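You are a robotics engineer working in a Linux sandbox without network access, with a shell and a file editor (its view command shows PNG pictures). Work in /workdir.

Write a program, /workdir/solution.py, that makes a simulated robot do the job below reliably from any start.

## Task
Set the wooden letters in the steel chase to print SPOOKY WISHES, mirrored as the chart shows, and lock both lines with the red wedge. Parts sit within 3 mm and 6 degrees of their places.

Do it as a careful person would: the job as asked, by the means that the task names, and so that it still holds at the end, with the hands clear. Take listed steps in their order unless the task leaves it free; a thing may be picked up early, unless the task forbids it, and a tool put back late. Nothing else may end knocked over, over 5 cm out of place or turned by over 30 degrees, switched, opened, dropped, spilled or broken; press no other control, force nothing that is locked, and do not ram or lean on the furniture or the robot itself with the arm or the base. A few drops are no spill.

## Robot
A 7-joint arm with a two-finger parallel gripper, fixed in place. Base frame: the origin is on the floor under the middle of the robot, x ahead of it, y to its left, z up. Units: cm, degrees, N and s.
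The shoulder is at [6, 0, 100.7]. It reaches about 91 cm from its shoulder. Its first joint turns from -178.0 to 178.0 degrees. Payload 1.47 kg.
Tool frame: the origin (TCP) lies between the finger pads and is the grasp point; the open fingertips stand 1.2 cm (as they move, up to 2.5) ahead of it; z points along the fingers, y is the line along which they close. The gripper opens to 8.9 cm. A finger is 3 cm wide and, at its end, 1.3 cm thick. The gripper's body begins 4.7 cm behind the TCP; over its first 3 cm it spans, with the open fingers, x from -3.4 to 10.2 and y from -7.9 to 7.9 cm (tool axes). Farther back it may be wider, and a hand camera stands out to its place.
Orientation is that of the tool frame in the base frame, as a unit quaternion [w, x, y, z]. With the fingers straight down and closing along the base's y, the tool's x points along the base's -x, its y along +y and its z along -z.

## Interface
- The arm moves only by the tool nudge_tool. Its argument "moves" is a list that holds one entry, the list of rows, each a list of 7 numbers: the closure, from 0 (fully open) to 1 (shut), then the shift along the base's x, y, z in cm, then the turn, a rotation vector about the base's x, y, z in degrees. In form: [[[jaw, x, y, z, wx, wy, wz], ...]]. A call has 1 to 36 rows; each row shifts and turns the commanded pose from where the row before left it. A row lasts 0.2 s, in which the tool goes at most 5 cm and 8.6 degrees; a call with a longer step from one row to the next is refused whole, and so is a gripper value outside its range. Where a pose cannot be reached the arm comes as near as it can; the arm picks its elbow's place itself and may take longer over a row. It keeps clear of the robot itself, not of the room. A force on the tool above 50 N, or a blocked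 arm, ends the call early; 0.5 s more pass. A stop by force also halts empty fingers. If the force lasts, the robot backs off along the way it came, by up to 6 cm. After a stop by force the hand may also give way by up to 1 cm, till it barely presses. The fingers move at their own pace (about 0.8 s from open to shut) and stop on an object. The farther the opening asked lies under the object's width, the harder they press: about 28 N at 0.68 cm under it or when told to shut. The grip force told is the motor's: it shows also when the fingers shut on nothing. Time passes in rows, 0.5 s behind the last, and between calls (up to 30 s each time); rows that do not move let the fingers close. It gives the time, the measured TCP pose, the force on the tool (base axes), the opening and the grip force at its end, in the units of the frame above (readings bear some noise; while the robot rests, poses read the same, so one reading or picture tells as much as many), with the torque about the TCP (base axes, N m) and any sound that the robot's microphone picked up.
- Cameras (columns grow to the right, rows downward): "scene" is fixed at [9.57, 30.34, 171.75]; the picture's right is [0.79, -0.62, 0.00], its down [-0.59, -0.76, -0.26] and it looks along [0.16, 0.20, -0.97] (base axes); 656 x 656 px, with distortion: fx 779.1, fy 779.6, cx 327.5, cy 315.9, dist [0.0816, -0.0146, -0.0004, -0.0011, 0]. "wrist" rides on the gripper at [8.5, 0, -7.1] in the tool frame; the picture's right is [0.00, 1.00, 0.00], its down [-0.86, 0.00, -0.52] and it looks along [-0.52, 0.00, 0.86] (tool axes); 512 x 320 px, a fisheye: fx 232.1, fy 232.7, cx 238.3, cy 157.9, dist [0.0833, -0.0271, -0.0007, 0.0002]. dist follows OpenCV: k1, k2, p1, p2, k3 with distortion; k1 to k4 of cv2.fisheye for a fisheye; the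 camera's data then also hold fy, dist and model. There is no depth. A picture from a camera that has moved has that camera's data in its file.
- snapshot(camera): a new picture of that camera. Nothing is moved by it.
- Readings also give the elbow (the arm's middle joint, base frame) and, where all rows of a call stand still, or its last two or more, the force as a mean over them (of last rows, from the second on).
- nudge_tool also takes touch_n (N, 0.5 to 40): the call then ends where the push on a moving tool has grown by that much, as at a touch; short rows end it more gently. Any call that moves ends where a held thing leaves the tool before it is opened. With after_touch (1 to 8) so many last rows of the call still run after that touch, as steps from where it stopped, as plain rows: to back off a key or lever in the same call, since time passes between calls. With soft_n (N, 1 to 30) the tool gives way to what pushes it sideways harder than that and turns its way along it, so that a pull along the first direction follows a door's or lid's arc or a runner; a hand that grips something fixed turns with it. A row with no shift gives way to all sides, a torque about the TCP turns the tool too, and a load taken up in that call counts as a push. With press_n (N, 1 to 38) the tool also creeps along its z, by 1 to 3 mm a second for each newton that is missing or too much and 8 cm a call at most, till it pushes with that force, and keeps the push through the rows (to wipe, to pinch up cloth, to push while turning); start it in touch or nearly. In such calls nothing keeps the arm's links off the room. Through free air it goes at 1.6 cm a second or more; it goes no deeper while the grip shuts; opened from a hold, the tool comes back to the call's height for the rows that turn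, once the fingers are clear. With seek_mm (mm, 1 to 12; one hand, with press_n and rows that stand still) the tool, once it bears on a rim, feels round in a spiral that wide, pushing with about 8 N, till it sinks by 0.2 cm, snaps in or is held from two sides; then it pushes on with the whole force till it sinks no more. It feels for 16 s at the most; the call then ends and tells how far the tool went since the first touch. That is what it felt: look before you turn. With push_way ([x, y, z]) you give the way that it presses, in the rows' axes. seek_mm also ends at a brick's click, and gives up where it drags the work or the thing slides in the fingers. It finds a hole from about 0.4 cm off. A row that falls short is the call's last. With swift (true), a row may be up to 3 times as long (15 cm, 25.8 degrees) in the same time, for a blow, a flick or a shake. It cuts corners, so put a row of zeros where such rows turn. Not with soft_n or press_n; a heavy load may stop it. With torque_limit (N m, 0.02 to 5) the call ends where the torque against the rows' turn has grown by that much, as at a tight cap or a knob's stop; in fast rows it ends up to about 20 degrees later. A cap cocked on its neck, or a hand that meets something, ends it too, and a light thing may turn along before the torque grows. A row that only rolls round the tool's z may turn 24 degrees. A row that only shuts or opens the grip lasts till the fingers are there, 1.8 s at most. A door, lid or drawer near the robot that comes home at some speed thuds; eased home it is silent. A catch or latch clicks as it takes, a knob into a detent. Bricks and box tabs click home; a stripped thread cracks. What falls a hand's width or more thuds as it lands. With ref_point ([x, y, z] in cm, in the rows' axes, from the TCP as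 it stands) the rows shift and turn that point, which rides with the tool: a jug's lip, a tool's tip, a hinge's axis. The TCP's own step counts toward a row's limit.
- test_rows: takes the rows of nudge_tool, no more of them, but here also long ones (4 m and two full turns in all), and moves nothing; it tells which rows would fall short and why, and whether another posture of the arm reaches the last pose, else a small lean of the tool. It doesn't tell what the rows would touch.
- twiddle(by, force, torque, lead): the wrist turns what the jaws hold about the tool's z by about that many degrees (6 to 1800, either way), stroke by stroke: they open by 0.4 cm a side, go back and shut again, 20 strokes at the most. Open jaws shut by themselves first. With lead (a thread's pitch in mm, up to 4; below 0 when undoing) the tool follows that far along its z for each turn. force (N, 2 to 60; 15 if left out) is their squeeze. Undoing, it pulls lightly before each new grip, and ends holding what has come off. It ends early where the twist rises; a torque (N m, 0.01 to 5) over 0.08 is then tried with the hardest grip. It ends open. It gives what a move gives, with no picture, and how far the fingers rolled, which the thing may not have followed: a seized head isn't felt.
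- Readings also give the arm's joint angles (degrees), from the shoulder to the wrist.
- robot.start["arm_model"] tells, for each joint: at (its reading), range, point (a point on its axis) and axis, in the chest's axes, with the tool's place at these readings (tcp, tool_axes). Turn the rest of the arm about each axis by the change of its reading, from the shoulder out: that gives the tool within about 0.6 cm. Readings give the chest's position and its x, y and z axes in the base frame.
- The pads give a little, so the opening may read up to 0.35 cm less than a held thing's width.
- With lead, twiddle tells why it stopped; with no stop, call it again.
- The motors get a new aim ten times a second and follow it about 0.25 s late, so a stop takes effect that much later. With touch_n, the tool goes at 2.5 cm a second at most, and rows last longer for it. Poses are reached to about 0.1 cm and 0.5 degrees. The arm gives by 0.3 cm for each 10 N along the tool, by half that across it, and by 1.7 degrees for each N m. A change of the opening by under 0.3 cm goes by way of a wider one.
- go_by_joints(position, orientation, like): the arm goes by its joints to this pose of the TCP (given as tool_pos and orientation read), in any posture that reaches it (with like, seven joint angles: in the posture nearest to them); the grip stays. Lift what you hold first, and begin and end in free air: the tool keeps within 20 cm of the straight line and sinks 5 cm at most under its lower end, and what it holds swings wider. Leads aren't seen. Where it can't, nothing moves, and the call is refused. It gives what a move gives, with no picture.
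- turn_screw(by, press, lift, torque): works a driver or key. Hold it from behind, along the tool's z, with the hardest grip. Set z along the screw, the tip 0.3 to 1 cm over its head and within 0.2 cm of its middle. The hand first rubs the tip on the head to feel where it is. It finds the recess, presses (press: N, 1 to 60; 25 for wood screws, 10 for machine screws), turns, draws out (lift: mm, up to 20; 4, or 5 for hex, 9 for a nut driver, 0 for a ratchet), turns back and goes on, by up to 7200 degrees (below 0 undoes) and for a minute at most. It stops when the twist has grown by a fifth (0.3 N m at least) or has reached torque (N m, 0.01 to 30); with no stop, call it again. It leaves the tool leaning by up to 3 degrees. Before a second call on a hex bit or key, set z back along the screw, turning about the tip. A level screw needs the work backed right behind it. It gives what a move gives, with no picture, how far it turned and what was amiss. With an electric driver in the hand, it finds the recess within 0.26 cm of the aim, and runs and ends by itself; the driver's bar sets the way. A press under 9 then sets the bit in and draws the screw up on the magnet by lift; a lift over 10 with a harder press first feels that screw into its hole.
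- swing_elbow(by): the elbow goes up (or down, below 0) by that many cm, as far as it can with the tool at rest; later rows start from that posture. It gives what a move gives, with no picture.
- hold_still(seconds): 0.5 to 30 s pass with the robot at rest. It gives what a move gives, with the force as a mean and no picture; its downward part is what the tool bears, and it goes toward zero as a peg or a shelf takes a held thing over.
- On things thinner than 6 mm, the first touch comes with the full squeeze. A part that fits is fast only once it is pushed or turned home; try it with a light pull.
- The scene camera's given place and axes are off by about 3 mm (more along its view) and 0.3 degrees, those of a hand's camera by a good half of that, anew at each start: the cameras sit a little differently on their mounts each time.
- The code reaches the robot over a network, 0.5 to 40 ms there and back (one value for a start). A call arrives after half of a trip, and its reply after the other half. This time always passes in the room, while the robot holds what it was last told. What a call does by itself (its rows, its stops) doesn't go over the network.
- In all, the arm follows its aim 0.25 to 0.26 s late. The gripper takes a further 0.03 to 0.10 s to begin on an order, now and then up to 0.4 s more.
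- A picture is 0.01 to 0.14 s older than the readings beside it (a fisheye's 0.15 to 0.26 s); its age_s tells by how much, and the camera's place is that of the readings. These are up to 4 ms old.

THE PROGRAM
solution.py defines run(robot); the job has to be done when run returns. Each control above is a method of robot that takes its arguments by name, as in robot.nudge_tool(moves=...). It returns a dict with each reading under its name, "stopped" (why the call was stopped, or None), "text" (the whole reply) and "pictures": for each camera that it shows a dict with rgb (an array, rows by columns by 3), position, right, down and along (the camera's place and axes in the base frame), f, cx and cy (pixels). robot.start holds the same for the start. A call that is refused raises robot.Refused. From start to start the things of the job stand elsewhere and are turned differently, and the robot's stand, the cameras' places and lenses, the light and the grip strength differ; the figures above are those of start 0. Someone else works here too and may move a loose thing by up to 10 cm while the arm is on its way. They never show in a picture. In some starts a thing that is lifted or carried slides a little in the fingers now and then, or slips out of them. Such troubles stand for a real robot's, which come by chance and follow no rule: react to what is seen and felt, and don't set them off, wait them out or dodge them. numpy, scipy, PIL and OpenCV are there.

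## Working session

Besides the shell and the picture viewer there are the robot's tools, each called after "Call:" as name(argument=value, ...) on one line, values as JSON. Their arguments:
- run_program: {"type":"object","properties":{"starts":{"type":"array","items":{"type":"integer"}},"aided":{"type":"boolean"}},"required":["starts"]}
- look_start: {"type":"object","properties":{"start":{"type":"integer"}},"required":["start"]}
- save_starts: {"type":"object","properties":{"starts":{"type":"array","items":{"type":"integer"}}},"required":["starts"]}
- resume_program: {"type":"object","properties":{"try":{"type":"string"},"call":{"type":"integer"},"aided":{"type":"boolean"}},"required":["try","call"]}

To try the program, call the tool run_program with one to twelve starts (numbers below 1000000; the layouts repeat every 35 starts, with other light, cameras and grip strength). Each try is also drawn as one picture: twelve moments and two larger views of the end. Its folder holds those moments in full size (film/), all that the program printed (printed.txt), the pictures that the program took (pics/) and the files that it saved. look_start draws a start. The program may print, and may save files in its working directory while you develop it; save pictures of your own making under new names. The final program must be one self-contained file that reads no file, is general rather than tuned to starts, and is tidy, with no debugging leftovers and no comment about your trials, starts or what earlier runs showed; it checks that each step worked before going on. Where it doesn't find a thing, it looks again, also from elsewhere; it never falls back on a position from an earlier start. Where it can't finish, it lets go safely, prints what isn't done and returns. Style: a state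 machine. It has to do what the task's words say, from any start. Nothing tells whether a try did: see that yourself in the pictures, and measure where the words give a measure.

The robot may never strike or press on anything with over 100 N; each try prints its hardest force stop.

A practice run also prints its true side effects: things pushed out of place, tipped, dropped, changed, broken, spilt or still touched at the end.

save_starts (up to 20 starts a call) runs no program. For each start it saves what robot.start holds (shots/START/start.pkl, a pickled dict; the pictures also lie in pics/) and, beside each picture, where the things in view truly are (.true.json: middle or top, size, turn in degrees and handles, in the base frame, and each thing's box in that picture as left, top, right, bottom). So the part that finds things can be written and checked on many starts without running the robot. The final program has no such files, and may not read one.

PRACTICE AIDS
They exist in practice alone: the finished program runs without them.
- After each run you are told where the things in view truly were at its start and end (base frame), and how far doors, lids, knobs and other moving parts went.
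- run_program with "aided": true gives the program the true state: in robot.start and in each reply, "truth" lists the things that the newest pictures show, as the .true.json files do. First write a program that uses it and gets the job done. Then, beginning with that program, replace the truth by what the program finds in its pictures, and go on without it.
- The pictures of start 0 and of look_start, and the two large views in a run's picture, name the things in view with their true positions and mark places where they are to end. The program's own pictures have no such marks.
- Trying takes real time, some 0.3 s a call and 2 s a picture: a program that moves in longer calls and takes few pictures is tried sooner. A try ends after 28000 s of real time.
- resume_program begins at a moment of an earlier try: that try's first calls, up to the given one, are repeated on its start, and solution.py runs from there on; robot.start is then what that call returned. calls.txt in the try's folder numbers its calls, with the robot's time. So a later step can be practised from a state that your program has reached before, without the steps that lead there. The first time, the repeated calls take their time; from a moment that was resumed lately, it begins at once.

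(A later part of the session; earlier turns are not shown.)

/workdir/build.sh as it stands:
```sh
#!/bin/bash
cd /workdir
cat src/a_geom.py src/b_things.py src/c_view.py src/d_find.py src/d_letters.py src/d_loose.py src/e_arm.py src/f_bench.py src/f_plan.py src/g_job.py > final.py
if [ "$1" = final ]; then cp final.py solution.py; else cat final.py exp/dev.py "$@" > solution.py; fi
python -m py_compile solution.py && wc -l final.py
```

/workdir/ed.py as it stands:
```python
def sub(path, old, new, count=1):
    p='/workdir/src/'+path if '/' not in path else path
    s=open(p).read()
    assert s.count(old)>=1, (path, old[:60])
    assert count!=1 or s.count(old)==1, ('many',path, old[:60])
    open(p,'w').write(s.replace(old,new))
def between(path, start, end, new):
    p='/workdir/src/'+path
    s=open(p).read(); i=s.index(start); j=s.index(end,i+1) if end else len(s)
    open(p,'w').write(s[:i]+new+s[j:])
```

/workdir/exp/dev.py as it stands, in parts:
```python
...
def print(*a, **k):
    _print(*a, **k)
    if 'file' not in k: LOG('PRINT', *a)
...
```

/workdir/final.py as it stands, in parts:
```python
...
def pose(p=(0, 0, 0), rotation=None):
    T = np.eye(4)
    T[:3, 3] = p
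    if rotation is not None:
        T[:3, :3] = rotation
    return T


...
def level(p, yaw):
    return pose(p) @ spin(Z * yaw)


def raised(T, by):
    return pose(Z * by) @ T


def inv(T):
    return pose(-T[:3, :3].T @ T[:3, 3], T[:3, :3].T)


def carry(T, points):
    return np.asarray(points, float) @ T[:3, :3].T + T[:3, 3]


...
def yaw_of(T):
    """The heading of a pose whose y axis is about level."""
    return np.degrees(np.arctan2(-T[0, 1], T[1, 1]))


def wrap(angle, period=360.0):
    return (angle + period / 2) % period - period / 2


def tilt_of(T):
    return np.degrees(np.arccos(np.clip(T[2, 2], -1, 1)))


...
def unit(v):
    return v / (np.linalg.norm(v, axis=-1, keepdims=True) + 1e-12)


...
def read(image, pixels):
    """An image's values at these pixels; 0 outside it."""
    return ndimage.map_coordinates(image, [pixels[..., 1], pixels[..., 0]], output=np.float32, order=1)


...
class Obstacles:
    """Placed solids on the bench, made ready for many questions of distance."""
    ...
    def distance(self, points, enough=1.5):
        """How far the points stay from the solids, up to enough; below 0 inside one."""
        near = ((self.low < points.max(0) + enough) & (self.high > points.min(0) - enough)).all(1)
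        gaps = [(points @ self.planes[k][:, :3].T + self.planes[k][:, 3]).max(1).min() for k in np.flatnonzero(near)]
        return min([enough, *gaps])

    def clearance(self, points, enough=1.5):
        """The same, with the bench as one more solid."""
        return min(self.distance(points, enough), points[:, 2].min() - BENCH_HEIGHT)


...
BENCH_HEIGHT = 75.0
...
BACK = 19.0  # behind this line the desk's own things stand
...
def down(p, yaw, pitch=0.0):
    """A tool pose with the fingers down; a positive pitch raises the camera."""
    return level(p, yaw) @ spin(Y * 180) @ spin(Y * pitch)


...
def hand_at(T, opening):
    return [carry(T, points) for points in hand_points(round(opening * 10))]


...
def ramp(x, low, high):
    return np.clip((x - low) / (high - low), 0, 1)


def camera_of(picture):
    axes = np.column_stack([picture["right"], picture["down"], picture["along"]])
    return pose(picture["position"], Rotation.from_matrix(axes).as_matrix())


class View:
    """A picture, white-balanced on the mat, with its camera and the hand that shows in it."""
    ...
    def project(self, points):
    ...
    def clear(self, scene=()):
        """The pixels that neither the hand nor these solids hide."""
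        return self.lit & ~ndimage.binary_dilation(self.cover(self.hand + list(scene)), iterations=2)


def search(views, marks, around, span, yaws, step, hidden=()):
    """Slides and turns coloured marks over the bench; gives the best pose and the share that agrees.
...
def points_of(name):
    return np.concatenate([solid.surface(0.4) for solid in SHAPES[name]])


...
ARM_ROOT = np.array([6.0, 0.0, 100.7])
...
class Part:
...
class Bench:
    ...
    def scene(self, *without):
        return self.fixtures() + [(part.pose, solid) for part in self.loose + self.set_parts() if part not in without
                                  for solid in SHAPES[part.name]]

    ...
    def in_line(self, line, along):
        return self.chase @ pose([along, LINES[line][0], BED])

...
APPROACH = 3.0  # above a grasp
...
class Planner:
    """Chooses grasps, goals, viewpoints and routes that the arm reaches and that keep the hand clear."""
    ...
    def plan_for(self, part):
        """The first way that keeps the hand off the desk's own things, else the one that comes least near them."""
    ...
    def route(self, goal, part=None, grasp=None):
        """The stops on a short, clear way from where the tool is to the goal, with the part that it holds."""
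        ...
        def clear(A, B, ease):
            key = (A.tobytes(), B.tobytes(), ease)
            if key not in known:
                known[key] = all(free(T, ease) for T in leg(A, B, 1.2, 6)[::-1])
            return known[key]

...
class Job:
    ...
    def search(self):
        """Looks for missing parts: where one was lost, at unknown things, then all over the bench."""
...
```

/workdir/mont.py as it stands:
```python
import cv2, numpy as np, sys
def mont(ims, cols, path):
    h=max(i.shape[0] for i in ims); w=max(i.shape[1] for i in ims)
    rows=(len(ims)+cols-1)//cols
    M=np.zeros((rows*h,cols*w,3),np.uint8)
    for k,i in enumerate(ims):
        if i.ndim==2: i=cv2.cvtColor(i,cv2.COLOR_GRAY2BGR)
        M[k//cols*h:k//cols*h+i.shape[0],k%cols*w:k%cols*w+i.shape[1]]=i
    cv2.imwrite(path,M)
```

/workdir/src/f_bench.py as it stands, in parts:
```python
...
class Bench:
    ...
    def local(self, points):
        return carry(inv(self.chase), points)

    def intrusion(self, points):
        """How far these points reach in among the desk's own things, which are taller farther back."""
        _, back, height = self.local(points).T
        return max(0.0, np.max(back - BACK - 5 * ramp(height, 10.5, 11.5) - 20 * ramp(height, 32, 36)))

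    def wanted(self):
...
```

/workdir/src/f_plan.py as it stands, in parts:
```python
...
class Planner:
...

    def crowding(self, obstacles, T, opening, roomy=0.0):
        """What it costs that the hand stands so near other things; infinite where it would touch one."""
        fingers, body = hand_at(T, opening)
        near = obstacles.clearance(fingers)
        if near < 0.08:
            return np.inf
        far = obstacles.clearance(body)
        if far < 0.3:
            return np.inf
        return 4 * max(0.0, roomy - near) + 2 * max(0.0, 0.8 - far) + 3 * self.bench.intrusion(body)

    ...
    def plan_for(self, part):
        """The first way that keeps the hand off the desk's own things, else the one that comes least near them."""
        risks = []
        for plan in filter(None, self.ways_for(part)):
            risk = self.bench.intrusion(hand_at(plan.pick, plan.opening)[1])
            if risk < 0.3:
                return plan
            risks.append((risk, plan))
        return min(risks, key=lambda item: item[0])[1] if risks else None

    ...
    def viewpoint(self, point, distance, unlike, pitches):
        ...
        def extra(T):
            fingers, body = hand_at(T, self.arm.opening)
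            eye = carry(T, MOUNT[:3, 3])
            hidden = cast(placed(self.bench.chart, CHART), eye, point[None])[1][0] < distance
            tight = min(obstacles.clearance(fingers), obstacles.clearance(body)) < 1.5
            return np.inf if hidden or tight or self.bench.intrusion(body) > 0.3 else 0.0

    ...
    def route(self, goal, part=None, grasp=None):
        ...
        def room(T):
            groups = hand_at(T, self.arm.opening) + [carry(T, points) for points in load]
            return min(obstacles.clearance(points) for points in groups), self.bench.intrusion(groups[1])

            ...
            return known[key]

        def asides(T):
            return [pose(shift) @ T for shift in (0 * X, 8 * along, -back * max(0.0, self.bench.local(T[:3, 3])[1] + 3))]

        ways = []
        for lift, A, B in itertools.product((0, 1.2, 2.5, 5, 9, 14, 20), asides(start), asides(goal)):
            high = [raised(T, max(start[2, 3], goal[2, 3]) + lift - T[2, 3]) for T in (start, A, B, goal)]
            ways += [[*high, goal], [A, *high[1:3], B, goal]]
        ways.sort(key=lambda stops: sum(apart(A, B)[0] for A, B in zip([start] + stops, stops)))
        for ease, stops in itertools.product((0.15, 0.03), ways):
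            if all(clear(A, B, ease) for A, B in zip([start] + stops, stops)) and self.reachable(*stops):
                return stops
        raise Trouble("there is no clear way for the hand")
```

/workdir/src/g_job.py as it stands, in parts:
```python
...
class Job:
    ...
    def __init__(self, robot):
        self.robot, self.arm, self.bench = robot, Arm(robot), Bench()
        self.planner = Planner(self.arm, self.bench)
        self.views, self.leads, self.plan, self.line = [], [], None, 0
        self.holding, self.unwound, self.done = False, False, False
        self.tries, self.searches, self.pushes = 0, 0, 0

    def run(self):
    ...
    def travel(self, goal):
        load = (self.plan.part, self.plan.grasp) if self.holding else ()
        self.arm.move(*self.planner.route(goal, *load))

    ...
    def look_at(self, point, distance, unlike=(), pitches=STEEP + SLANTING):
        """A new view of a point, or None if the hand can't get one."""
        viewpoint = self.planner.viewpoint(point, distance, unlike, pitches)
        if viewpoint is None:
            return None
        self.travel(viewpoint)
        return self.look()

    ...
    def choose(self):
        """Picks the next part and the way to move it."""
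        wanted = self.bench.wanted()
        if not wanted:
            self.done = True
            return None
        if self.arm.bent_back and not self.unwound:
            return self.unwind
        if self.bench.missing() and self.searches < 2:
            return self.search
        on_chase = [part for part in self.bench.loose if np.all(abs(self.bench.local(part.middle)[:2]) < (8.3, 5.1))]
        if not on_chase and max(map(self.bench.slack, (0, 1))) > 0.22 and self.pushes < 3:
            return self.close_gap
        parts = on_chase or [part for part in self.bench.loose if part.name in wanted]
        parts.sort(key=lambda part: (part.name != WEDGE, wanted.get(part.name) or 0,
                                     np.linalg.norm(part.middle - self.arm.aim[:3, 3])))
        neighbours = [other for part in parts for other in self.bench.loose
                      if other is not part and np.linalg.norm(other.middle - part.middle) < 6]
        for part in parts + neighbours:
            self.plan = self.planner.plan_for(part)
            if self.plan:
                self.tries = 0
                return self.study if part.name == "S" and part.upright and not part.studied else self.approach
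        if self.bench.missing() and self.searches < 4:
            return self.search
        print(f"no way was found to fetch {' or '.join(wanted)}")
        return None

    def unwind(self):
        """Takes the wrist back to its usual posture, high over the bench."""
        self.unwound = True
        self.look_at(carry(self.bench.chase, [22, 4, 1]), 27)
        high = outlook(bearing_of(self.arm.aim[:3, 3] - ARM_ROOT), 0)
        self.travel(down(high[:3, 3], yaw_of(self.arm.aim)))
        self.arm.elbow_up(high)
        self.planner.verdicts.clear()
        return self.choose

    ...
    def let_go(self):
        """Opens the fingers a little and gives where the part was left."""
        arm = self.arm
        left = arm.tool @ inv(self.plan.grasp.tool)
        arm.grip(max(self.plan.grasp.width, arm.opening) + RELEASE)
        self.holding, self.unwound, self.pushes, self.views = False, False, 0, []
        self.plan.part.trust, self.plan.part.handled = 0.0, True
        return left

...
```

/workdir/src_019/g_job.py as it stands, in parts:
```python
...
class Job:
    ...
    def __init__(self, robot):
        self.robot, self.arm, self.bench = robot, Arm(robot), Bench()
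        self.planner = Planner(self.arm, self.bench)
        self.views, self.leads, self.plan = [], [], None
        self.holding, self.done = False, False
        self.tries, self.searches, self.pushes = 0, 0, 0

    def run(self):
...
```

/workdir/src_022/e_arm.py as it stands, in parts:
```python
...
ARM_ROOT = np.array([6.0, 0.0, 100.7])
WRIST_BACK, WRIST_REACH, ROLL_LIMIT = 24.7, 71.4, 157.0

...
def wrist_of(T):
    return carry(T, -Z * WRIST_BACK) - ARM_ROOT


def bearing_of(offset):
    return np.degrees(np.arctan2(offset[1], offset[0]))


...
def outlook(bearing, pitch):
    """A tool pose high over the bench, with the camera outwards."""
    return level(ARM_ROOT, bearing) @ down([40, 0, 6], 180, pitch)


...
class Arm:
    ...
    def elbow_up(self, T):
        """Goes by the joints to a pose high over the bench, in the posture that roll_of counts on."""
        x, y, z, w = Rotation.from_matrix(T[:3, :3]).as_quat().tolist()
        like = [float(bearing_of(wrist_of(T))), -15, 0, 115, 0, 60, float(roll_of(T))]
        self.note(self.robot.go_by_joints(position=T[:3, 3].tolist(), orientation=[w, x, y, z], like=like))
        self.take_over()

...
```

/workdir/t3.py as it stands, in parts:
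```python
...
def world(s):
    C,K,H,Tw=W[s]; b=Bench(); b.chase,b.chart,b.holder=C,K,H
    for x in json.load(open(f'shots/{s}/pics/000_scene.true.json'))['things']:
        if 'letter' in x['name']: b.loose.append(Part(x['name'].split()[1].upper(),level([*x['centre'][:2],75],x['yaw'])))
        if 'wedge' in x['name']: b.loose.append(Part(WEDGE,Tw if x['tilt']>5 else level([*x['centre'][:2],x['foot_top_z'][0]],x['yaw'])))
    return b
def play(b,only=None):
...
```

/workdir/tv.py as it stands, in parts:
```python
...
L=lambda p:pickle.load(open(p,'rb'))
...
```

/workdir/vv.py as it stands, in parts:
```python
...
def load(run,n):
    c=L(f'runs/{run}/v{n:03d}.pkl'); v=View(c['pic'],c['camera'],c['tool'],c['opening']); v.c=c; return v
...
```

```bash
cd /workdir && cat > t19.py <<'E'
from tv import *
W=L('world010.pkl')
print(type(W[3]), W[3].keys() if isinstance(W[3],dict) else [type(x) for x in W[3]])
E
python t19.py; sed -n 1,30p t3.py; grep -n "def \|^class " src/c_view.py
```

```text
<class 'tuple'> [<class 'numpy.ndarray'>, <class 'numpy.ndarray'>, <class 'numpy.ndarray'>, <class 'numpy.ndarray'>]
from tv import *
from types import SimpleNamespace as NS
W=L('world010.pkl')
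def world(s):
    C,K,H,Tw=W[s]; b=Bench(); b.chase,b.chart,b.holder=C,K,H
    for x in json.load(open(f'shots/{s}/pics/000_scene.true.json'))['things']:
        if 'letter' in x['name']: b.loose.append(Part(x['name'].split()[1].upper(),level([*x['centre'][:2],75],x['yaw'])))
        if 'wedge' in x['name']: b.loose.append(Part(WEDGE,Tw if x['tilt']>5 else level([*x['centre'][:2],x['foot_top_z'][0]],x['yaw'])))
    return b
def play(b,only=None):
    arm=NS(aim=b.chase@down([20,0,20],270,22),opening=4.,can_reach=lambda st:True); P=Planner(arm,b); out=[]
    for _ in range(24):
        if not b.wanted(): break
        name,line=next(iter(b.wanted().items())); part=[p for p in b.loose if p.name==name][0]
        t0=time.time(); plan=P.plan_for(part); dt=time.time()-t0
        if not plan: out.append(name+' NONE'); break
        g=plan.grasp.tool; pit=np.degrees(np.arcsin(plan.pick[2,0])); nv=''
        if name=='S': nv=next(('' if d==15.5 else ' v%d'%d for d in (15.5,18,22) if P.viewpoint(part.middle,d,(),STEEP) is not None),' NOVIEW')
        try:
            arm.opening=plan.opening; r1=P.route(raised(plan.pick,APPROACH)); arm.aim=raised(plan.pick,APPROACH); arm.opening=plan.grasp.width
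            r2=P.route(raised(plan.goal@g,HOVER),part,plan.grasp); arm.aim=raised(plan.goal@g,HOVER); hh=max((T@inv(g))[2,3] for T in r2)-75
        except Trouble: hh=-1
        intr=b.intrusion(hand_at(plan.pick,plan.opening)[1])
        out.append('%s%s%s%d%s%s%s%s'%(name[0],'' if plan.final else '>mat','x' if abs(g[1,1])<.7 else '|',round(pit),' h%.0f'%hh if hh>8 or hh<0 else '',' i%.1f'%intr if intr>.3 else '',nv,' %.0fs'%dt if dt>8 else ''))
        if plan.final:
            b.loose.remove(part)
            if line is None: b.wedge=part
            else: part.pose=b.in_line(line,b.line_end(line)-WIDTHS[name]/2); b.lines[line].append(part)
            if only: break
        else: part.pose=plan.goal; part.handled=True
18:def ramp(x, low, high):
22:def camera_of(picture):
27:class View:
30:    def __init__(self, picture, camera, tool=None, opening=WIDEST):
57:    def eye(self):
60:    def project(self, points):
72:    def sample(self, image, points):
75:    def pixel_size(self, point):
78:    def cover(self, scene):
86:    def clear(self, scene=()):
91:def search(views, marks, around, span, yaws, step, hidden=()):
121:def glyph_edges(letter, eye, step):
137:def visible_edges(view, T, solids, letter, others):
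160:def edge_offsets(view, P, N, mixes, reach):
178:def fit(views, T, solids, spread, others=(), letter=None, axes=None, reaches=(5, 3, 2, 2)):
```

```bash
cd /workdir && cat > t19.py <<'E'
from tv import *
W=L('world010.pkl')
def sv(s):
    d=L(f'shots/{s}/start.pkl'); p=d['pictures']['scene']; return View(p,camera_of(p)),W[s][0]
obs={'foot':{3:(321,241),20:(603,453),26:(560,155)},'elbow':{3:(340,96),20:(616,264),26:(608,55)},'pot_rim':{3:(260,240),20:(540,325),26:(436,110)}}
for k,o in obs.items():
    V={s:sv(s) for s in o}
    f=lambda p:np.concatenate([V[s][0].project(carry(V[s][1],p))-o[s] for s in o])
    r=optimize.least_squares(f,[35,27,10]); print(k,r.x,r.fun.round(0))
print('lamp box',carry(inv(W[5][0]),[63.9,63.2,97.8]))
for s in W: print(s,'root',carry(inv(W[s][0]),ARM_ROOT),'chart',carry(inv(W[s][0]),W[s][1][:3,3]),'holder',carry(inv(W[s][0]),W[s][2][:3,3]))
for s in W:
  for t in json.load(open(f'shots/{s}/pics/000_scene.true.json'))['things']:
    if t['name'] in('pen pot','desk lamp'): print(s,t['name'],carry(inv(W[s][0]),t['centre']),t['size'])
E
python t19.py
```

```text
foot [37.21 27.33  2.55] [ 3. -1.  5. -1. -5.  4.]
elbow [36.58 22.25 27.71] [ 5. -7.  4.  4. -8.  1.]
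pot_rim [22.41 23.9   9.25] [ 1.  1. -0.  1. -0. -2.]
lamp box [36.36 36.62 22.8 ]
1 root [ 25.44 -59.08  25.7 ] chart [-10.57  10.67   0.  ] holder [39.45  1.73 -0.  ]
3 root [ 46.07 -47.37  25.7 ] chart [-5.58 14.74 -0.  ] holder [39.49  1.71  0.  ]
4 root [ 35.41 -59.15  25.7 ] chart [-1.16 15.71 -0.  ] holder [39.3   1.77 -0.  ]
5 root [ 40.34 -49.    25.7 ] chart [-10.5   10.07   0.  ] holder [39.44  1.84  0.  ]
15 root [ 35.21 -44.15  25.7 ] chart [-7.36  9.8   0.  ] holder [39.36  1.65 -0.  ]
19 root [ 40.48 -54.01  25.7 ] chart [-4.46 10.98  0.  ] holder [39.5   1.71  0.  ]
20 root [ 35.23 -49.06  25.7 ] chart [-12.17  10.83   0.  ] holder [39.46  1.73  0.  ]
22 root [ 45.17 -54.16  25.7 ] chart [-12.77   9.83   0.  ] holder [39.5   1.69 -0.  ]
25 root [ 35.22 -54.17  25.7 ] chart [-5.79 11.89 -0.  ] holder [39.41  1.63 -0.  ]
26 root [ 25.17 -54.2   25.7 ] chart [-4.75 15.69 -0.  ] holder [39.38  1.64 -0.  ]
29 root [ 40.22 -44.15  25.7 ] chart [-2.15 13.14 -0.  ] holder [39.45  1.68  0.  ]
32 root [ 26.08 -57.41  25.7 ] chart [-0.59 14.18  0.  ] holder [39.44  1.76  0.  ]
5 pen pot [22.39 23.71  4.9 ] [8.0, 8.0, 9.8]
5 desk lamp [36.36 36.62 22.8 ] [17.0, 37.4, 45.6]
15 pen pot [22.57 23.6   4.9 ] [8.0, 8.0, 9.8]
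15 desk lamp [36.52 36.53 22.8 ] [17.0, 37.4, 45.6]
20 pen pot [22.46 23.71  4.9 ] [8.0, 8.0, 9.8]
```

```bash
cd /workdir && n=$(grep -n "^UNWIND" runs/024_start115/log.txt | head -1 | cut -d: -f1); sed -n "$((n-22)),$((n+22))p" runs/024_start115/log.txt | cut -c1-175; grep -c "^UNWIND" runs/02[234]*/log.txt | tr '\n' ' '; grep -h "blocked\|above" runs/02[234]*/log.txt | cut -c1-170
```

```text
  plan H [11.34  9.5   0.  ] yaw -75.6 tilt 0 | G [-0.13  0.    3.85] yaw -0.0 tilt 10.0 op 4.2 | goal [-0.83 -2.35  0.5 ] yaw 0.0 tilt 0 True cpu 1.4
GRASP H
    #297 481s n6  [11.35  9.71  6.95] yaw -75.6 tilt 170 F [-1. -0.  0.] op 4.22 J [ -39 -144  -56  157]  
    #298 483s n9 5 [11.28  9.64  3.8 ] yaw -75.6 tilt 170 F [-0.  0.  0.] op 4.22 J [ -38 -142  -53  155]  
    #299 485s n1  [11.27  9.63  3.79] yaw -75.6 tilt 170 F [ 0.  0. -0.] op 2.81 J [ -38 -142  -53  155]  
    #300 487s n5  [11.34  9.65  6.95] yaw -75.6 tilt 170 F [ 0. -0. -0.] op 2.81 J [ -39 -143  -56  156]  
BRING H
    #302 491s n19  [-0.81 -2.29  7.22] yaw 0.2 tilt 170 F [ 0. -0.  0.] op 2.81 J [ -22 -151  -53   96]  
INSERT H
    #303 view 48 
    #304 492s n2  [-0.88 -2.22  7.31] yaw 0.1 tilt 170 F [ 0.  1. -1.] op 2.81 J [ -22 -151  -53   96]  
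    #305 496s n14 3 [-0.78 -2.32  4.52] yaw -0.1 tilt 170 F [-0.  1. -0.] op 2.81 J [ -21 -150  -50   94]  
SLIDE H
    #306 498s n7 4 [-0.65 -2.37  4.46] yaw 0.2 tilt 169 F [-2.  1.  0.] op 2.81 J [ -20 -150  -50   93] stopped in row 7: the force on the tool changed by as much as was aske 
RELEASE H
    #307 498s n1  [-0.63 -2.42  4.56] yaw -0.2 tilt 170 F [ 0. -1.  0.] op 3.2 J [ -21 -150  -50   94]  
    #308 500s n7  [-0.49 -2.27  7.57] yaw -0.2 tilt 170 F [ 1. -1.  0.] op 3.2 J [ -23 -151  -53   96]  
CHECK H
    #309 view 49 
  slack -0.11
CHOOSE H
  plan H [-0.44 -2.35  0.5 ] yaw 0.0 tilt 0 | G [-0.13  0.    3.85] yaw -0.0 tilt 10.0 op 4.2 | goal [-0.84 -2.44  0.5 ] yaw -0.1 tilt 0 True cpu 0.0
UNWIND H
    #312 504s n15  [27.19  4.01 18.14] yaw -0.1 tilt 158 F [ 0. -0. -1.] op 3.2 J [ -27 -142  -80   58]  
    #313 view 50 
    #315 507s n11  [27.4   4.03 31.09] yaw 0.1 tilt 158 F [-0. -0.  0.] op 3.2 J [  19 -171  -95   85]  SHORT
PRINT unwind: the arm was stopped on its way
RECOVER H
CHOOSE 
  plan E [26.31 -0.47  0.  ] yaw -93.4 tilt 0 | G [-0.66  0.    3.63] yaw -0.0 tilt 0.0 op 4.2 | goal [-2.92 -2.35  0.5 ] yaw 0.0 tilt 0 True cpu 0.3
APPROACH E
    #317 509s n1  [27.38  4.06 31.1 ] yaw 0.1 tilt 158 F [-0. -1.  0.] op 4.22 J [  19 -170  -95   85]  
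    #319 514s n26  [26.27  0.13  6.65] yaw -93.5 tilt 180 F [ 0. -1.  1.] op 4.22 J [ -51 -141  -57  150]  
    #320 view 51 
      read_block 0.90 E [26.34 -0.42  0.  ] yaw -94.3 tilt 0 flip 0.089
  plan E [26.34 -0.42  0.  ] yaw -94.3 tilt 0 | G [-0.66  0.    3.63] yaw -0.0 tilt 0.0 op 4.2 | goal [-2.92 -2.35  0.5 ] yaw 0.0 tilt 0 True cpu 1.3
GRASP E
    #323 518s n6  [26.5   0.21  6.76] yaw -94.0 tilt 180 F [-0.  0. -0.] op 4.22 J [ -51 -141  -57  150]  
    #324 520s n9 5 [26.3   0.17  3.64] yaw -94.4 tilt 180 F [0. 0. 0.] op 4.22 J [ -49 -139  -54  149]  
    #325 522s n1  [26.33  0.16  3.64] yaw -94.4 tilt 180 F [-0.  0.  0.] op 2.81 J [ -49 -139  -54  149]  
    #326 523s n5  [26.34  0.19  6.59] yaw -94.5 tilt 180 F [-0. -0.  1.] op 2.81 J [ -51 -141  -57  150]  
BRING E
    #328 528s n19  [-3.73 -2.33  6.84] yaw -0.3 tilt 180 F [ 0.  0. -1.] op 2.81 J [ -29 -156  -62  108]  
INSERT E
    #329 view 52 
runs/022_start1/log.txt:0 runs/022_start22/log.txt:0 runs/022_start25/log.txt:0 runs/022_start3/log.txt:0 runs/022_start4/log.txt:0 runs/022_start50/log.txt:2 runs/023_start1/log.txt:0 runs/023_start22/log.txt:0 runs/023_start25/log.txt:0 runs/023_start4/log.txt:0 runs/023_start46/log.txt:4 runs/023_start52/log.txt:0 runs/024_start107/log.txt:1 runs/024_start111/log.txt:0 runs/024_start113/log.txt:0 runs/024_start115/log.txt:2 runs/024_start117/log.txt:0 runs/024_start118/log.txt:0 runs/024_start119/log.txt:0 runs/024_start121/log.txt:0 runs/024_start125/log.txt:2 runs/024_start126/log.txt:1     #36 55s n36  [34.06  9.3  12.67] yaw -79.0 tilt 155 F [ 0. -0. -0.] op 8.89 J [-28   9  91 -26] stopped in row 22: the arm was blocked; the commanded pose is now the 
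```

```bash
cd /workdir && python - <<'E'
import glob,re
for f in sorted(glob.glob('runs/02[234]*/log.txt')):
    state='';prev=None;pl=''
    for l in open(f):
        if l[0].isupper() and not l.startswith('PRINT'): state=l.strip()
        m=re.search(r'#(\d+) \d+s (\S+).*?\[([^\]]*)\] yaw (\S+) tilt (\S+).*J \[([^\]]*)\]',l)
        if m:
            J=list(map(int,m.group(6).split())); cur=(m.group(1),state,m.group(2),[round(float(x)) for x in m.group(3).split()],round(float(m.group(4))),m.group(5),J)
            if prev and (J[2]<-20)!=(prev[-1][2]<-20): print(f.split('/')[1],'IN ' if J[2]<-20 else 'OUT',prev[1:],'->',cur)
            prev=cur
E
```

```text
022_start50 IN  ('APPROACH P', 'n1', [6, 3, 7], 90, '180', [77, -64, 73, -111]) -> ('63', 'APPROACH P', 'n36', [22, 4, 7], -82, '135', [7, 20, -38, -7])
022_start50 OUT ('UNWIND P', 'n17', [13, -11, 32], 0, '180', [-15, -176, -83, 121]) -> ('83', 'UNWIND P', 'go_by_joints', [13, -11, 32], -56, '180', [-1, 0, 79, 0])
022_start50 IN  ('GRASP O', 'n5', [17, -2, 8], -40, '150', [-11, -6, 79, -20]) -> ('132', 'BRING O', 'n21', [33, -1, 6], -86, '135', [50, 19, -49, -25])
022_start50 OUT ('SET_DOWN O', 'n7', [33, -1, 6], -86, '135', [50, 19, -47, -24]) -> ('138', 'UNWIND O', 'n17', [33, -4, 32], -86, '180', [-40, -13, 81, 12])
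023_start46 IN  ('APPROACH P', 'n1', [4, -1, 13], 90, '155', [96, -82, 57, -95]) -> ('129', 'APPROACH P', 'n36', [4, 1, 11], -90, '120', [34, 52, -68, -20])
023_start46 OUT ('UNWIND P', 'n16', [8, -7, 32], -180, '180', [53, 163, -85, -50]) -> ('234', 'UNWIND P', 'go_by_joints', [8, -8, 32], -65, '180', [2, 1, 79, -1])
023_start46 IN  ('GRASP K', 'n5', [27, 2, 7], -3, '160', [-17, -23, 44, -64]) -> ('361', 'BRING K', 'n27', [32, 3, 6], -98, '125', [46, 14, -64, -32])
023_start46 OUT ('UNWIND K', 'n18', [31, -4, 32], -98, '180', [98, -146, -90, 150]) -> ('368', 'UNWIND K', 'go_by_joints', [31, -4, 32], -98, '180', [1, 0, 79, 0])
023_start46 IN  ('GRASP I', 'n5', [2, -3, 8], -96, '165', [110, 16, 29, 30]) -> ('575', 'BRING I', 'n15', [29, 5, 6], -94, '125', [131, -16, -62, 36])
023_start46 OUT ('UNWIND I', 'n18', [29, -4, 32], -95, '180', [98, -146, -91, 150]) -> ('582', 'UNWIND I', 'go_by_joints', [29, -4, 32], -94, '180', [0, 0, 79, 0])
023_start46 IN  ('APPROACH E', 'n1', [-3, -6, 13], 90, '155', [19, -37, 26, -108]) -> ('706', 'APPROACH E', 'n36', [-3, -4, 13], -92, '109', [44, 56, -92, -20])
023_start46 OUT ('GRASP E', 'n5', [-3, -4, 8], -94, '110', [18, 62, -80, -6]) -> ('716', 'BRING E', 'n15', [13, 1, 7], -74, '150', [11, 51, -8, -43])
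024_start107 IN  ('APPROACH P', 'n1', [6, 2, 7], 0, '180', [59, -52, 74, -45]) -> ('69', 'APPROACH P', 'n29', [16, 15, 7], -82, '120', [-16, -4, -31, 18])
024_start107 OUT ('SET_DOWN P', 'n7', [24, 2, 7], -84, '120', [-20, -7, -51, 17]) -> ('85', 'UNWIND P', 'n13', [22, -1, 18], -90, '158', [-10, -3, 30, 11])
024_start115 IN  ('APPROACH O', 'n1', [3, 2, 8], 0, '150', [76, -47, 39, -45]) -> ('110', 'APPROACH O', 'n27', [43, 4, 7], -138, '135', [10, 70, -39, -28])
024_start115 OUT ('APPROACH O', 'n27', [43, 4, 7], -138, '135', [10, 70, -39, -28]) -> ('114', 'APPROACH O', 'n18', [46, 0, 7], -60, '158', [68, -28, 27, -44])
024_start115 IN  ('APPROACH H', 'n1', [13, 9, 6], -35, '120', [64, -173, -14, 88]) -> ('293', 'APPROACH H', 'n17', [11, 10, 7], -76, '170', [-38, -144, -56, 156])
024_start115 OUT ('UNWIND E', 'n11', [27, -4, 32], 0, '180', [-13, -176, -84, 85]) -> ('342', 'UNWIND E', 'go_by_joints', [27, -4, 32], -92, '180', [0, 0, 79, 0])
024_start125 IN  ('GRASP O', 'n5', [25, 2, 6], -81, '160', [24, -13, 74, 11]) -> ('285', 'BRING O', 'n15', [30, -4, 6], -83, '125', [-51, -15, -68, 36])
024_start125 OUT ('SET_DOWN O', 'n7', [30, -4, 6], -83, '125', [-51, -14, -68, 36]) -> ('292', 'UNWIND O', 'n13', [22, -1, 18], -90, '158', [62, 4, 28, 14])
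024_start125 IN  ('GRASP I', 'n5', [32, 15, 7], -134, '134', [-61, 22, 14, 54]) -> ('434', 'BRING I', 'n24', [3, -2, 7], 0, '135', [-4, -115, -54, 57])
024_start125 OUT ('UNWIND I', 'n14', [29, -10, 32], 0, '180', [-32, -171, -84, 91]) -> ('451', 'UNWIND I', 'go_by_joints', [29, -10, 32], -82, '180', [-1, 0, 79, 0])
024_start126 IN  ('APPROACH Y', 'n1', [-3, 2, 7], 179, '180', [113, 59, 75, 99]) -> ('153', 'APPROACH Y', 'n31', [15, 15, 6], -40, '120', [169, -70, -50, 40])
024_start126 OUT ('SET_DOWN Y', 'n7', [25, 8, 6], -79, '120', [142, -11, -58, 30]) -> ('170', 'UNWIND Y', 'n15', [22, -1, 18], -90, '158', [75, 22, 30, 2])
```

```bash
cd /workdir && cp -r src src_024 && cat ed.py && python - <<'E'
from ed import *
sub('src/f_bench.py','''        """How far these points reach in among the desk's own things, which are taller farther back."""
        _, back, height = self.local(points).T
        return max(0.0, np.max(back - BACK - 5 * ramp(height, 10.5, 11.5) - 20 * ramp(height, 32, 36)))
''','''        """How far these points reach in among the desk's own things; over the low ones there is a little more room."""
        _, back, height = self.local(points).T
        return max(0.0, np.max(back - BACK - np.interp(height, (10.5, 11.5, 16, 24), (0, 5, 5, 0))))
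''')
sub('src/f_plan.py','''    def crowding(self, obstacles, T, opening, roomy=0.0):
''','''    def intrusion(self, T, opening):
        """How far the hand reaches in among the desk's own things; a wrist that is bent back sticks out beyond it."""
        knuckle = ARM_ROOT + wrist_of(T) + KNUCKLE * self.arm.bent_back * unit(wrist_of(T) * [1, 1, 0])
        return self.bench.intrusion(np.vstack([hand_at(T, opening)[1], knuckle]))

    def crowding(self, obstacles, T, opening, roomy=0.0):
''')
sub('src/f_plan.py','3 * self.bench.intrusion(body)','3 * self.intrusion(T, opening)')
sub('src/f_plan.py','self.bench.intrusion(hand_at(plan.pick, plan.opening)[1])','self.intrusion(plan.pick, plan.opening)')
sub('src/f_plan.py','self.bench.intrusion(body) > 0.3','self.intrusion(T, self.arm.opening) > 0.3')
sub('src/f_plan.py','self.bench.intrusion(groups[1])','self.intrusion(T, self.arm.opening)')
sub('src/e_arm.py','WRIST_BACK, WRIST_REACH, ROLL_LIMIT = 24.7, 71.4, 157.0','WRIST_BACK, WRIST_REACH, KNUCKLE, ROLL_LIMIT = 24.7, 71.4, 12.5, 157.0')
sub('src/g_job.py','''        self.holding, self.unwound, self.done = False, False, False
        self.tries, self.searches, self.pushes = 0, 0, 0
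''','''        self.holding, self.done = False, False
        self.tries, self.searches, self.pushes, self.unwinds = 0, 0, 0, 0
''')
sub('src/g_job.py','self.arm.bent_back and not self.unwound','self.arm.bent_back and self.unwinds < 2')
sub('src/g_job.py','''        self.unwound = True
        self.look_at(carry(self.bench.chase, [22, 4, 1]), 27)
        high = outlook(bearing_of(self.arm.aim[:3, 3] - ARM_ROOT), 0)
        self.travel(down(high[:3, 3], yaw_of(self.arm.aim)))
        self.arm.elbow_up(high)
''','''        arm, low = self.arm, self.arm.aim[2, 3] < BENCH_HEIGHT + 27
        self.unwinds += 1
        if low:
            self.look_at(carry(self.bench.chase, [22, 2, 1]), 27)
        high = outlook(bearing_of(arm.aim[:3, 3] - ARM_ROOT), 0)
        if low:
            self.travel(down(high[:3, 3], yaw_of(arm.aim)))
        arm.elbow_up(high)
''')
sub('src/g_job.py','self.holding, self.unwound, self.pushes, self.views = False, False, 0, []','self.holding, self.unwinds, self.pushes, self.views = False, 0, 0, []')
E
sed -i 's/can_reach=lambda st:True)/can_reach=lambda st:True,bent_back=False)/' t3.py; sed -n 30,60p t3.py
```

```text
def sub(path, old, new, count=1):
    p='/workdir/src/'+path if '/' not in path else path
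    s=open(p).read()
    assert s.count(old)>=1, (path, old[:60])
    assert count!=1 or s.count(old)==1, ('many',path, old[:60])
    open(p,'w').write(s.replace(old,new))
def between(path, start, end, new):
    p='/workdir/src/'+path
    s=open(p).read(); i=s.index(start); j=s.index(end,i+1) if end else len(s)
    open(p,'w').write(s[:i]+new+s[j:])
        else: part.pose=plan.goal; part.handled=True
    return ', '.join(out)
if __name__=='__main__':
  for s in [int(a) for a in sys.argv[1:]] or W: print(s,play(world(s)),flush=True)
```

```bash
cd /workdir && python - <<'E'
from ed import *
between('g_job.py','        arm, low = self.arm','        self.planner.verdicts.clear()\n        return self.choose\n\n    def study','''        self.unwinds += 1
        middle = carry(self.bench.chase, [22, 2, 1])
        high = outlook(bearing_of(middle - ARM_ROOT), 0)
        if self.arm.aim[2, 3] < high[2, 3] - 5:
            self.look_at(middle, 27)
            self.travel(down(high[:3, 3], yaw_of(self.arm.aim)))
        self.arm.elbow_up(high)
''')
E
sed -i 's/intr=b.intrusion(hand_at(plan.pick,plan.opening)\[1\])/intr=P.intrusion(plan.pick,plan.opening)/' t3.py
cat > t20.py <<'E'
from t3 import *
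rng=np.random.default_rng(int(sys.argv[1]))
for k in range(22):
    s=rng.choice(list(W)); b=world(s); name='SW'[k%2]
    part=[p for p in b.loose if p.name==name][0]; b.loose=[p for p in b.loose if p is part or p.name!=name]
    for _ in range(200):
        u,v=rng.uniform(13,42),rng.uniform(13,16.4); T=b.chase@level([u,v,0],rng.uniform(0,360))
        if Obstacles(b.scene(part)).distance(carry(T,points_of(name)))>.8: break
    part.pose=T
    if name=='W': b.lines[0].extend(Part(n,b.in_line(0,x)) for n,x in zip('SPOOKY',(6.09,4.21,2.17,.05,-2.15,-4.3)))
    print(s,name,'%.0f %.1f %.0f'%(u,v,wrap(yaw_of(T)-yaw_of(b.chase))),play(b,True),flush=True)
E
(timeout 570 python t3.py 1 3 5 15 20 22 26 32 > a.txt 2>&1 &  timeout 570 python t20.py 1 > b.txt 2>&1; wait); cat a.txt b.txt
```

```text
1 S|10, P|0, O|0, O|0, K|0, Y|10, W|0, I|0, S|30, H|0, E|0, S|20, w|0
3 S|0, P|0, Ox20, O|0, K|0, Y|-10, W|0, I|0, S|0, H|20, E|0, S|45, w|10
5 S>mat|45, S|0, P|-20, O|30, O|60, Kx0, Y>mat|0, Yx0, W|0, I|10, S|0, H|0, E|30, S|0, w|0
15 Sx10, P|45, Ox20, Ox0, Kx0, Y>mat|20, Yx0, W|0, Ix20, S|-10, H>mat|60 10s, H|10 h8, E|0, S|10, w|0
20 S|30, P|0, Ox20, O|0, Kx0, Y|-10, W|0, I|30, S|0, H|0, E|0, S|0, w>mat|60, w|-10
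22 S|0, P|10, O|30, O|10, K|-20, Y>matx20, Y|20, W|0, I|0, S|0, H|0, Ex10, S|20, w|20
26 S|0, P|-10, O|0, O|0, K|0, Y|0, W|0, I|30, S|10, H|0, E|0, S|10, w|0
32 S>mat|60, S|-10, P|10, O|0, O|10, K|0, Y|-10, W|0, Ix0 h8, S|0, H|0 h8, E|0, S|10 h12, w|0
19 S 22 14.4 -62 S|20
20 W 18 16.3 -174 W>matx30 h-1, W|0
5 S 31 15.6 -139 S|60
3 W 22 15.4 64 W>matx60 i1.2 8s, W|0
20 S 38 15.1 -68 S|20
15 W 42 13.8 92 W|20
5 S 20 15.6 -109 S|20
1 W 17 14.3 152 W>matx20, W|0
19 S 26 15.0 -58 S|20
22 W 34 14.2 161 Wx0
20 S 41 15.6 -75 S|20
15 W 33 14.7 28 Wx-10 h-1
3 S 36 14.0 -83 S|20
19 W 17 15.5 68 W|-10 h-1
32 S 20 15.9 140 S>mat|60, S|10
15 W 41 15.1 -110 W|20
22 S 22 14.3 -21 Sx-10
20 W 19 16.4 -87 W|20
26 S 32 14.3 137 S|30
15 W 21 15.9 -142 W>matx30, W|0
4 S 31 14.2 -86 S|20
26 W 29 14.3 -75 W|45
```

```bash
cd /workdir && python - <<'E'
from ed import *
sub('src/f_plan.py','ways += [[*high, goal], [A, *high[1:3], B, goal]]','ways += [[*high, goal], [A, *high[1:3], B, goal], [*high[1:3], goal]]')
E
sed -i 's/        try:\n            arm.opening/XX/' t3.py; python - <<'E'
s=open('/workdir/t3.py').read()
s=s.replace("        try:\n            arm.opening","        r1=None\n        try:\n            arm.opening").replace("except Trouble: hh=-1","except Trouble: hh=-1-(r1 is not None)")
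open('/workdir/t3.py','w').write(s)
E
(timeout 570 python t20.py 2 > a.txt 2>&1 &  timeout 570 python t20.py 1 > b.txt 2>&1; wait); cat a.txt b.txt | grep -E " h| i|NO| v|s,|s$"
```

```text
29 S 33 14.9 15 S>matx45 12s, S|0
3 W 22 15.4 64 W>matx60 i1.2 9s, W|0
19 W 17 15.5 68 W|-10 h-1
```

```bash
cd /workdir && cat > t21.py <<'E'
from t3 import *
b=world(19); name='W'
part=[p for p in b.loose if p.name==name][0]
for u,v in ((17,15.5),(16.6,15.5),(17.4,15.5)):
    part.pose=b.chase@level([u,v,0],68)
    b.lines[0][:]=[Part(n,b.in_line(0,x)) for n,x in zip('SPOOKY',(6.09,4.21,2.17,.05,-2.15,-4.3))]
    arm=NS(aim=b.chase@down([20,0,20],270,22),opening=4.,can_reach=lambda st:True,bent_back=False); P=Planner(arm,b)
    plan=P.plan_for(part); ob=Obstacles(b.scene())
    print(carry(inv(b.chase),plan.pick[:3,3]),yaw_of(inv(b.chase)@plan.pick),tilt_of(plan.pick),carry(inv(b.chase),b.chart[:3,3]),yaw_of(inv(b.chase)@b.chart))
    for h in (0,1,2,3,5,8): 
        T=raised(plan.pick,h); print(h,'%.2f'%P.intrusion(T,plan.opening),['%.2f'%ob.clearance(p) for p in hand_at(T,plan.opening)],end=' | ')
    arm.opening=plan.opening
    try: print(len(P.route(raised(plan.pick,APPROACH))))
    except Trouble: print('no')
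E
python t21.py
```

```text
[16.88 15.21  4.25] 68.00000000000001 170.00000001497673 [-4.46 10.98  0.  ] 2.506546828570433
0 0.00 ['0.70', '0.85'] | 1 0.00 ['0.92', '0.94'] | 2 0.00 ['1.50', '1.03'] | 3 0.00 ['1.50', '1.12'] | 5 0.00 ['1.50', '1.12'] | 8 0.26 ['1.50', '1.50'] | no
[16.48 15.21  4.25] 68.00000000000001 170.00000001497673 [-4.46 10.98  0.  ] 2.506546828570433
0 0.00 ['0.70', '0.72'] | 1 0.00 ['0.92', '0.75'] | 2 0.00 ['1.50', '0.84'] | 3 0.00 ['1.50', '0.93'] | 5 0.00 ['1.50', '1.04'] | 8 0.26 ['1.50', '1.47'] | no
[17.15 14.88  3.85] 68.00000000000001 170.00000001497673 [-4.46 10.98  0.  ] 2.506546828570433
0 0.09 ['0.70', '0.76'] | 1 0.00 ['0.70', '0.76'] | 2 0.00 ['1.35', '0.84'] | 3 0.00 ['1.50', '0.93'] | 5 0.00 ['1.50', '0.97'] | 8 0.00 ['1.50', '1.35'] | no
```

```bash
cd /workdir && python - <<'E'
from ed import *
between('f_plan.py','        def asides(T):','        ways.sort(','''        def exits(T):
            """Steps away from an end of the way: none, off the chart's side, to the bench's edge, or both."""
            aside, ahead = pose(8 * along), pose(-back * max(0.0, self.bench.local(T[:3, 3])[1] + 3))
            return [T], [aside @ T], [ahead @ T], [aside @ T, ahead @ aside @ T]

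        ways = []
        for lift, out, home in itertools.product((0, 1.2, 2.5, 5, 9, 14, 20), exits(start), exits(goal)):
            high = [raised(T, max(start[2, 3], goal[2, 3]) + lift - T[2, 3]) for T in (start, *out, *home[::-1], goal)]
            across = high[len(out):len(out) + 2]
            ways += [[*high, goal], [*out, *across, *home[::-1], goal], [*high[1:-1], goal]]
''')
E
time python t21.py; (timeout 500 python t20.py 3 > a.txt 2>&1 &  timeout 500 python t20.py 4 > b.txt 2>&1; wait); cat a.txt b.txt | grep -E " h| i|NO| v|s,|s$"; cat a.txt b.txt | wc -l
```

```text
[16.88 15.21  4.25] 68.00000000000001 170.00000001497673 [-4.46 10.98  0.  ] 2.506546828570433
0 0.00 ['0.70', '0.85'] | 1 0.00 ['0.92', '0.94'] | 2 0.00 ['1.50', '1.03'] | 3 0.00 ['1.50', '1.12'] | 5 0.00 ['1.50', '1.12'] | 8 0.26 ['1.50', '1.50'] | 6
[16.48 15.21  4.25] 68.00000000000001 170.00000001497673 [-4.46 10.98  0.  ] 2.506546828570433
0 0.00 ['0.70', '0.72'] | 1 0.00 ['0.92', '0.75'] | 2 0.00 ['1.50', '0.84'] | 3 0.00 ['1.50', '0.93'] | 5 0.00 ['1.50', '1.04'] | 8 0.26 ['1.50', '1.47'] | 6
[17.15 14.88  3.85] 68.00000000000001 170.00000001497673 [-4.46 10.98  0.  ] 2.506546828570433
0 0.09 ['0.70', '0.76'] | 1 0.00 ['0.70', '0.76'] | 2 0.00 ['1.35', '0.84'] | 3 0.00 ['1.50', '0.93'] | 5 0.00 ['1.50', '0.97'] | 8 0.00 ['1.50', '1.35'] | 6
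29 S 24 15.6 178 S>matx60 12s, S|0
20 W 28 14.3 -94 W>matx45 10s, W|0
44
real	0m5.637s
user	0m5.446s
sys	0m0.146s
```

```bash
cd /workdir && for s in 111 113 126; do echo == $s; grep -B4 -A7 "^PRINT [a-z]*:" runs/024_start$s/log.txt | grep -v " test \|^  loose\|^  plan" | cut -c1-185 | sed 's/J \[[^]]*\]//'; done; ./lg.sh 024_start125
```

```text
== 111
    #55 94s n1  [28.89  0.99  4.03] yaw 15.5 tilt 170 F [-0. -0.  0.] op 1.8   
    #56 95s n5  [28.87  0.92  6.83] yaw 15.5 tilt 170 F [ 0.  0. -0.] op 1.8   
BRING S
    #58 99s n15  [5.68 2.26 7.06] yaw 89.9 tilt 170 F [-1. -0.  0.] op 0.88   
PRINT bring: S has slipped
RECOVER S
    #59 100s n7  [5.81 2.17 8.17] yaw 89.9 tilt 170 F [-0. -0.  0.] op 0.88  stopped in row 3: the held thing left the tool; the commanded pose is  
PRINT recover: the arm was stopped on its way
RECOVER 
    #60 102s n7  [ 5.7   2.14 11.26] yaw 89.9 tilt 170 F [ 0.  1. -1.] op 0.88   
CHOOSE 
SEARCH 
    #63 107s n22  [11.02  2.34 15.18] yaw 0.0 tilt 158 F [0. 1. 0.] op 0.88   
    #64 view 13 
    #67 112s n15  [ 1.84 -0.05 13.02] yaw 30.0 tilt 155 F [-0. -1. -0.] op 0.88   
== 113
    #199 314s n1  [24.84  7.55  3.59] yaw -49.1 tilt 180 F [-0. -0. -0.] op 2.8   
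    #200 316s n5  [24.92  7.7   6.63] yaw -49.1 tilt 180 F [-0. -0. -1.] op 2.8   
BRING Y
    #202 320s n24  [4.96 4.19 8.31] yaw -135.7 tilt 180 F [-1.  0. -1.] op 1.88  stopped in row 15: the held thing left the tool; the commanded pose is 
PRINT bring: the arm was stopped on its way
RECOVER Y
    #203 322s n7  [ 5.39  4.24 11.26] yaw -135.8 tilt 180 F [-0. -0.  1.] op 1.88   
CHOOSE 
SEARCH 
    #206 324s n11  [ 0.21  1.57 15.28] yaw -150.0 tilt 158 F [0. 1. 1.] op 1.88   
    #207 view 34 
== 126
    #273 407s n1  [35.38 -5.96  3.76] yaw -91.4 tilt 180 F [ 0. -1. -0.] op 2.81   
    #274 408s n5  [35.2  -6.08  6.75] yaw -91.4 tilt 180 F [-1. -1. -0.] op 2.81   
BRING H
    #276 411s n19  [ 4.36 -2.96  8.3 ] yaw -14.3 tilt 180 F [-1. -1. -0.] op 2.03  stopped in row 14: the held thing left the tool; the commanded pose is 
PRINT bring: the arm was stopped on its way
RECOVER H
    #277 413s n7  [ 4.82 -2.69 11.33] yaw -14.9 tilt 180 F [ 0. -0. -0.] op 2.03   
CHOOSE 
SEARCH 
    #280 416s n10  [ 9.83 -3.06 15.41] yaw -0.4 tilt 158 F [-0. -1. -1.] op 2.03   
    #281 view 44 
    #284 420s n11  [13.7  -3.78 12.95] yaw -0.2 tilt 155 F [ 0.  0. -0.] op 2.03   
024_start125: [wedge] sea[wedge 0.86 err 0.1 t90/90] stu #42 S [0.93S f0.002]|0 i(0.01) P|0 #82 O [0.91O]|0 {#95 145s n35  [ 5.23  9.61 11.97]  row 8: SLIP; the com} <<#95 bring: stopped>> rec sea[O 0.80 err 0.0 t90/90] #122 O x100>mat set sea[O 0.73 err 0.1 t90/90] #159 O  <<#169 approach: O is not where it was seen>> rec sea[O 0.68 err 0.1 t90/90] #194 O x70>mat {#207 360s n18  [20.01  6.61  8.21]  row 1: SLIP; the co} <<#207 bring: stopped>> rec sea[O 0.74 err 0.1 t90/90] #232 O |82>mat set sea[O 0.71 err 0.1 t90/90] #272 O |70>mat set unw O|0 #316 O [0.86O]x20 i(2.50) clo(0.01) #350 K [0.95K]x10 i(2.39) clo(0.05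) Y|10 W|0 I|45 unw stu #456 S [0.95S f0.001]|0 i(-0.04) H|0 E|0 stu #522 S [0.88S f0.006]x10>mat set #541 S [0.93S f0.007]|0 {#554 918s n30  [9.13 2.04 8.1 ]  row 18: SLIP; the comm} <<#554 bring: stopped>> rec sea stu S|0 #591 wedge |30>mat set #608 wedge |0 {#621 1009s n18  [11.91  0.87  9.49]  row 9: SLIP; the c} <<#621 bring: stopped>> rec sea[wedge 0.87 err 0.1 t0/0] #659 wedge |0 {#670 1098s n5  [27.35  1.87  7.93]  row 5: SLIP; the co} <<#670 grasp: stopped>> rec sea[wedge 0.83 err 0.1 t0/0] #691 wedge |0 i(-0.10) <<#715 DONE>> <<#715 time 1184 calls 715 views 112>>
```

```bash
cd /workdir && ./build.sh && rm -rf runs/022_* runs/*/pics; df -h . | tail -1
```

```text
1938 final.py
/dev/vda        252G  3.1G   79G   4% /
```

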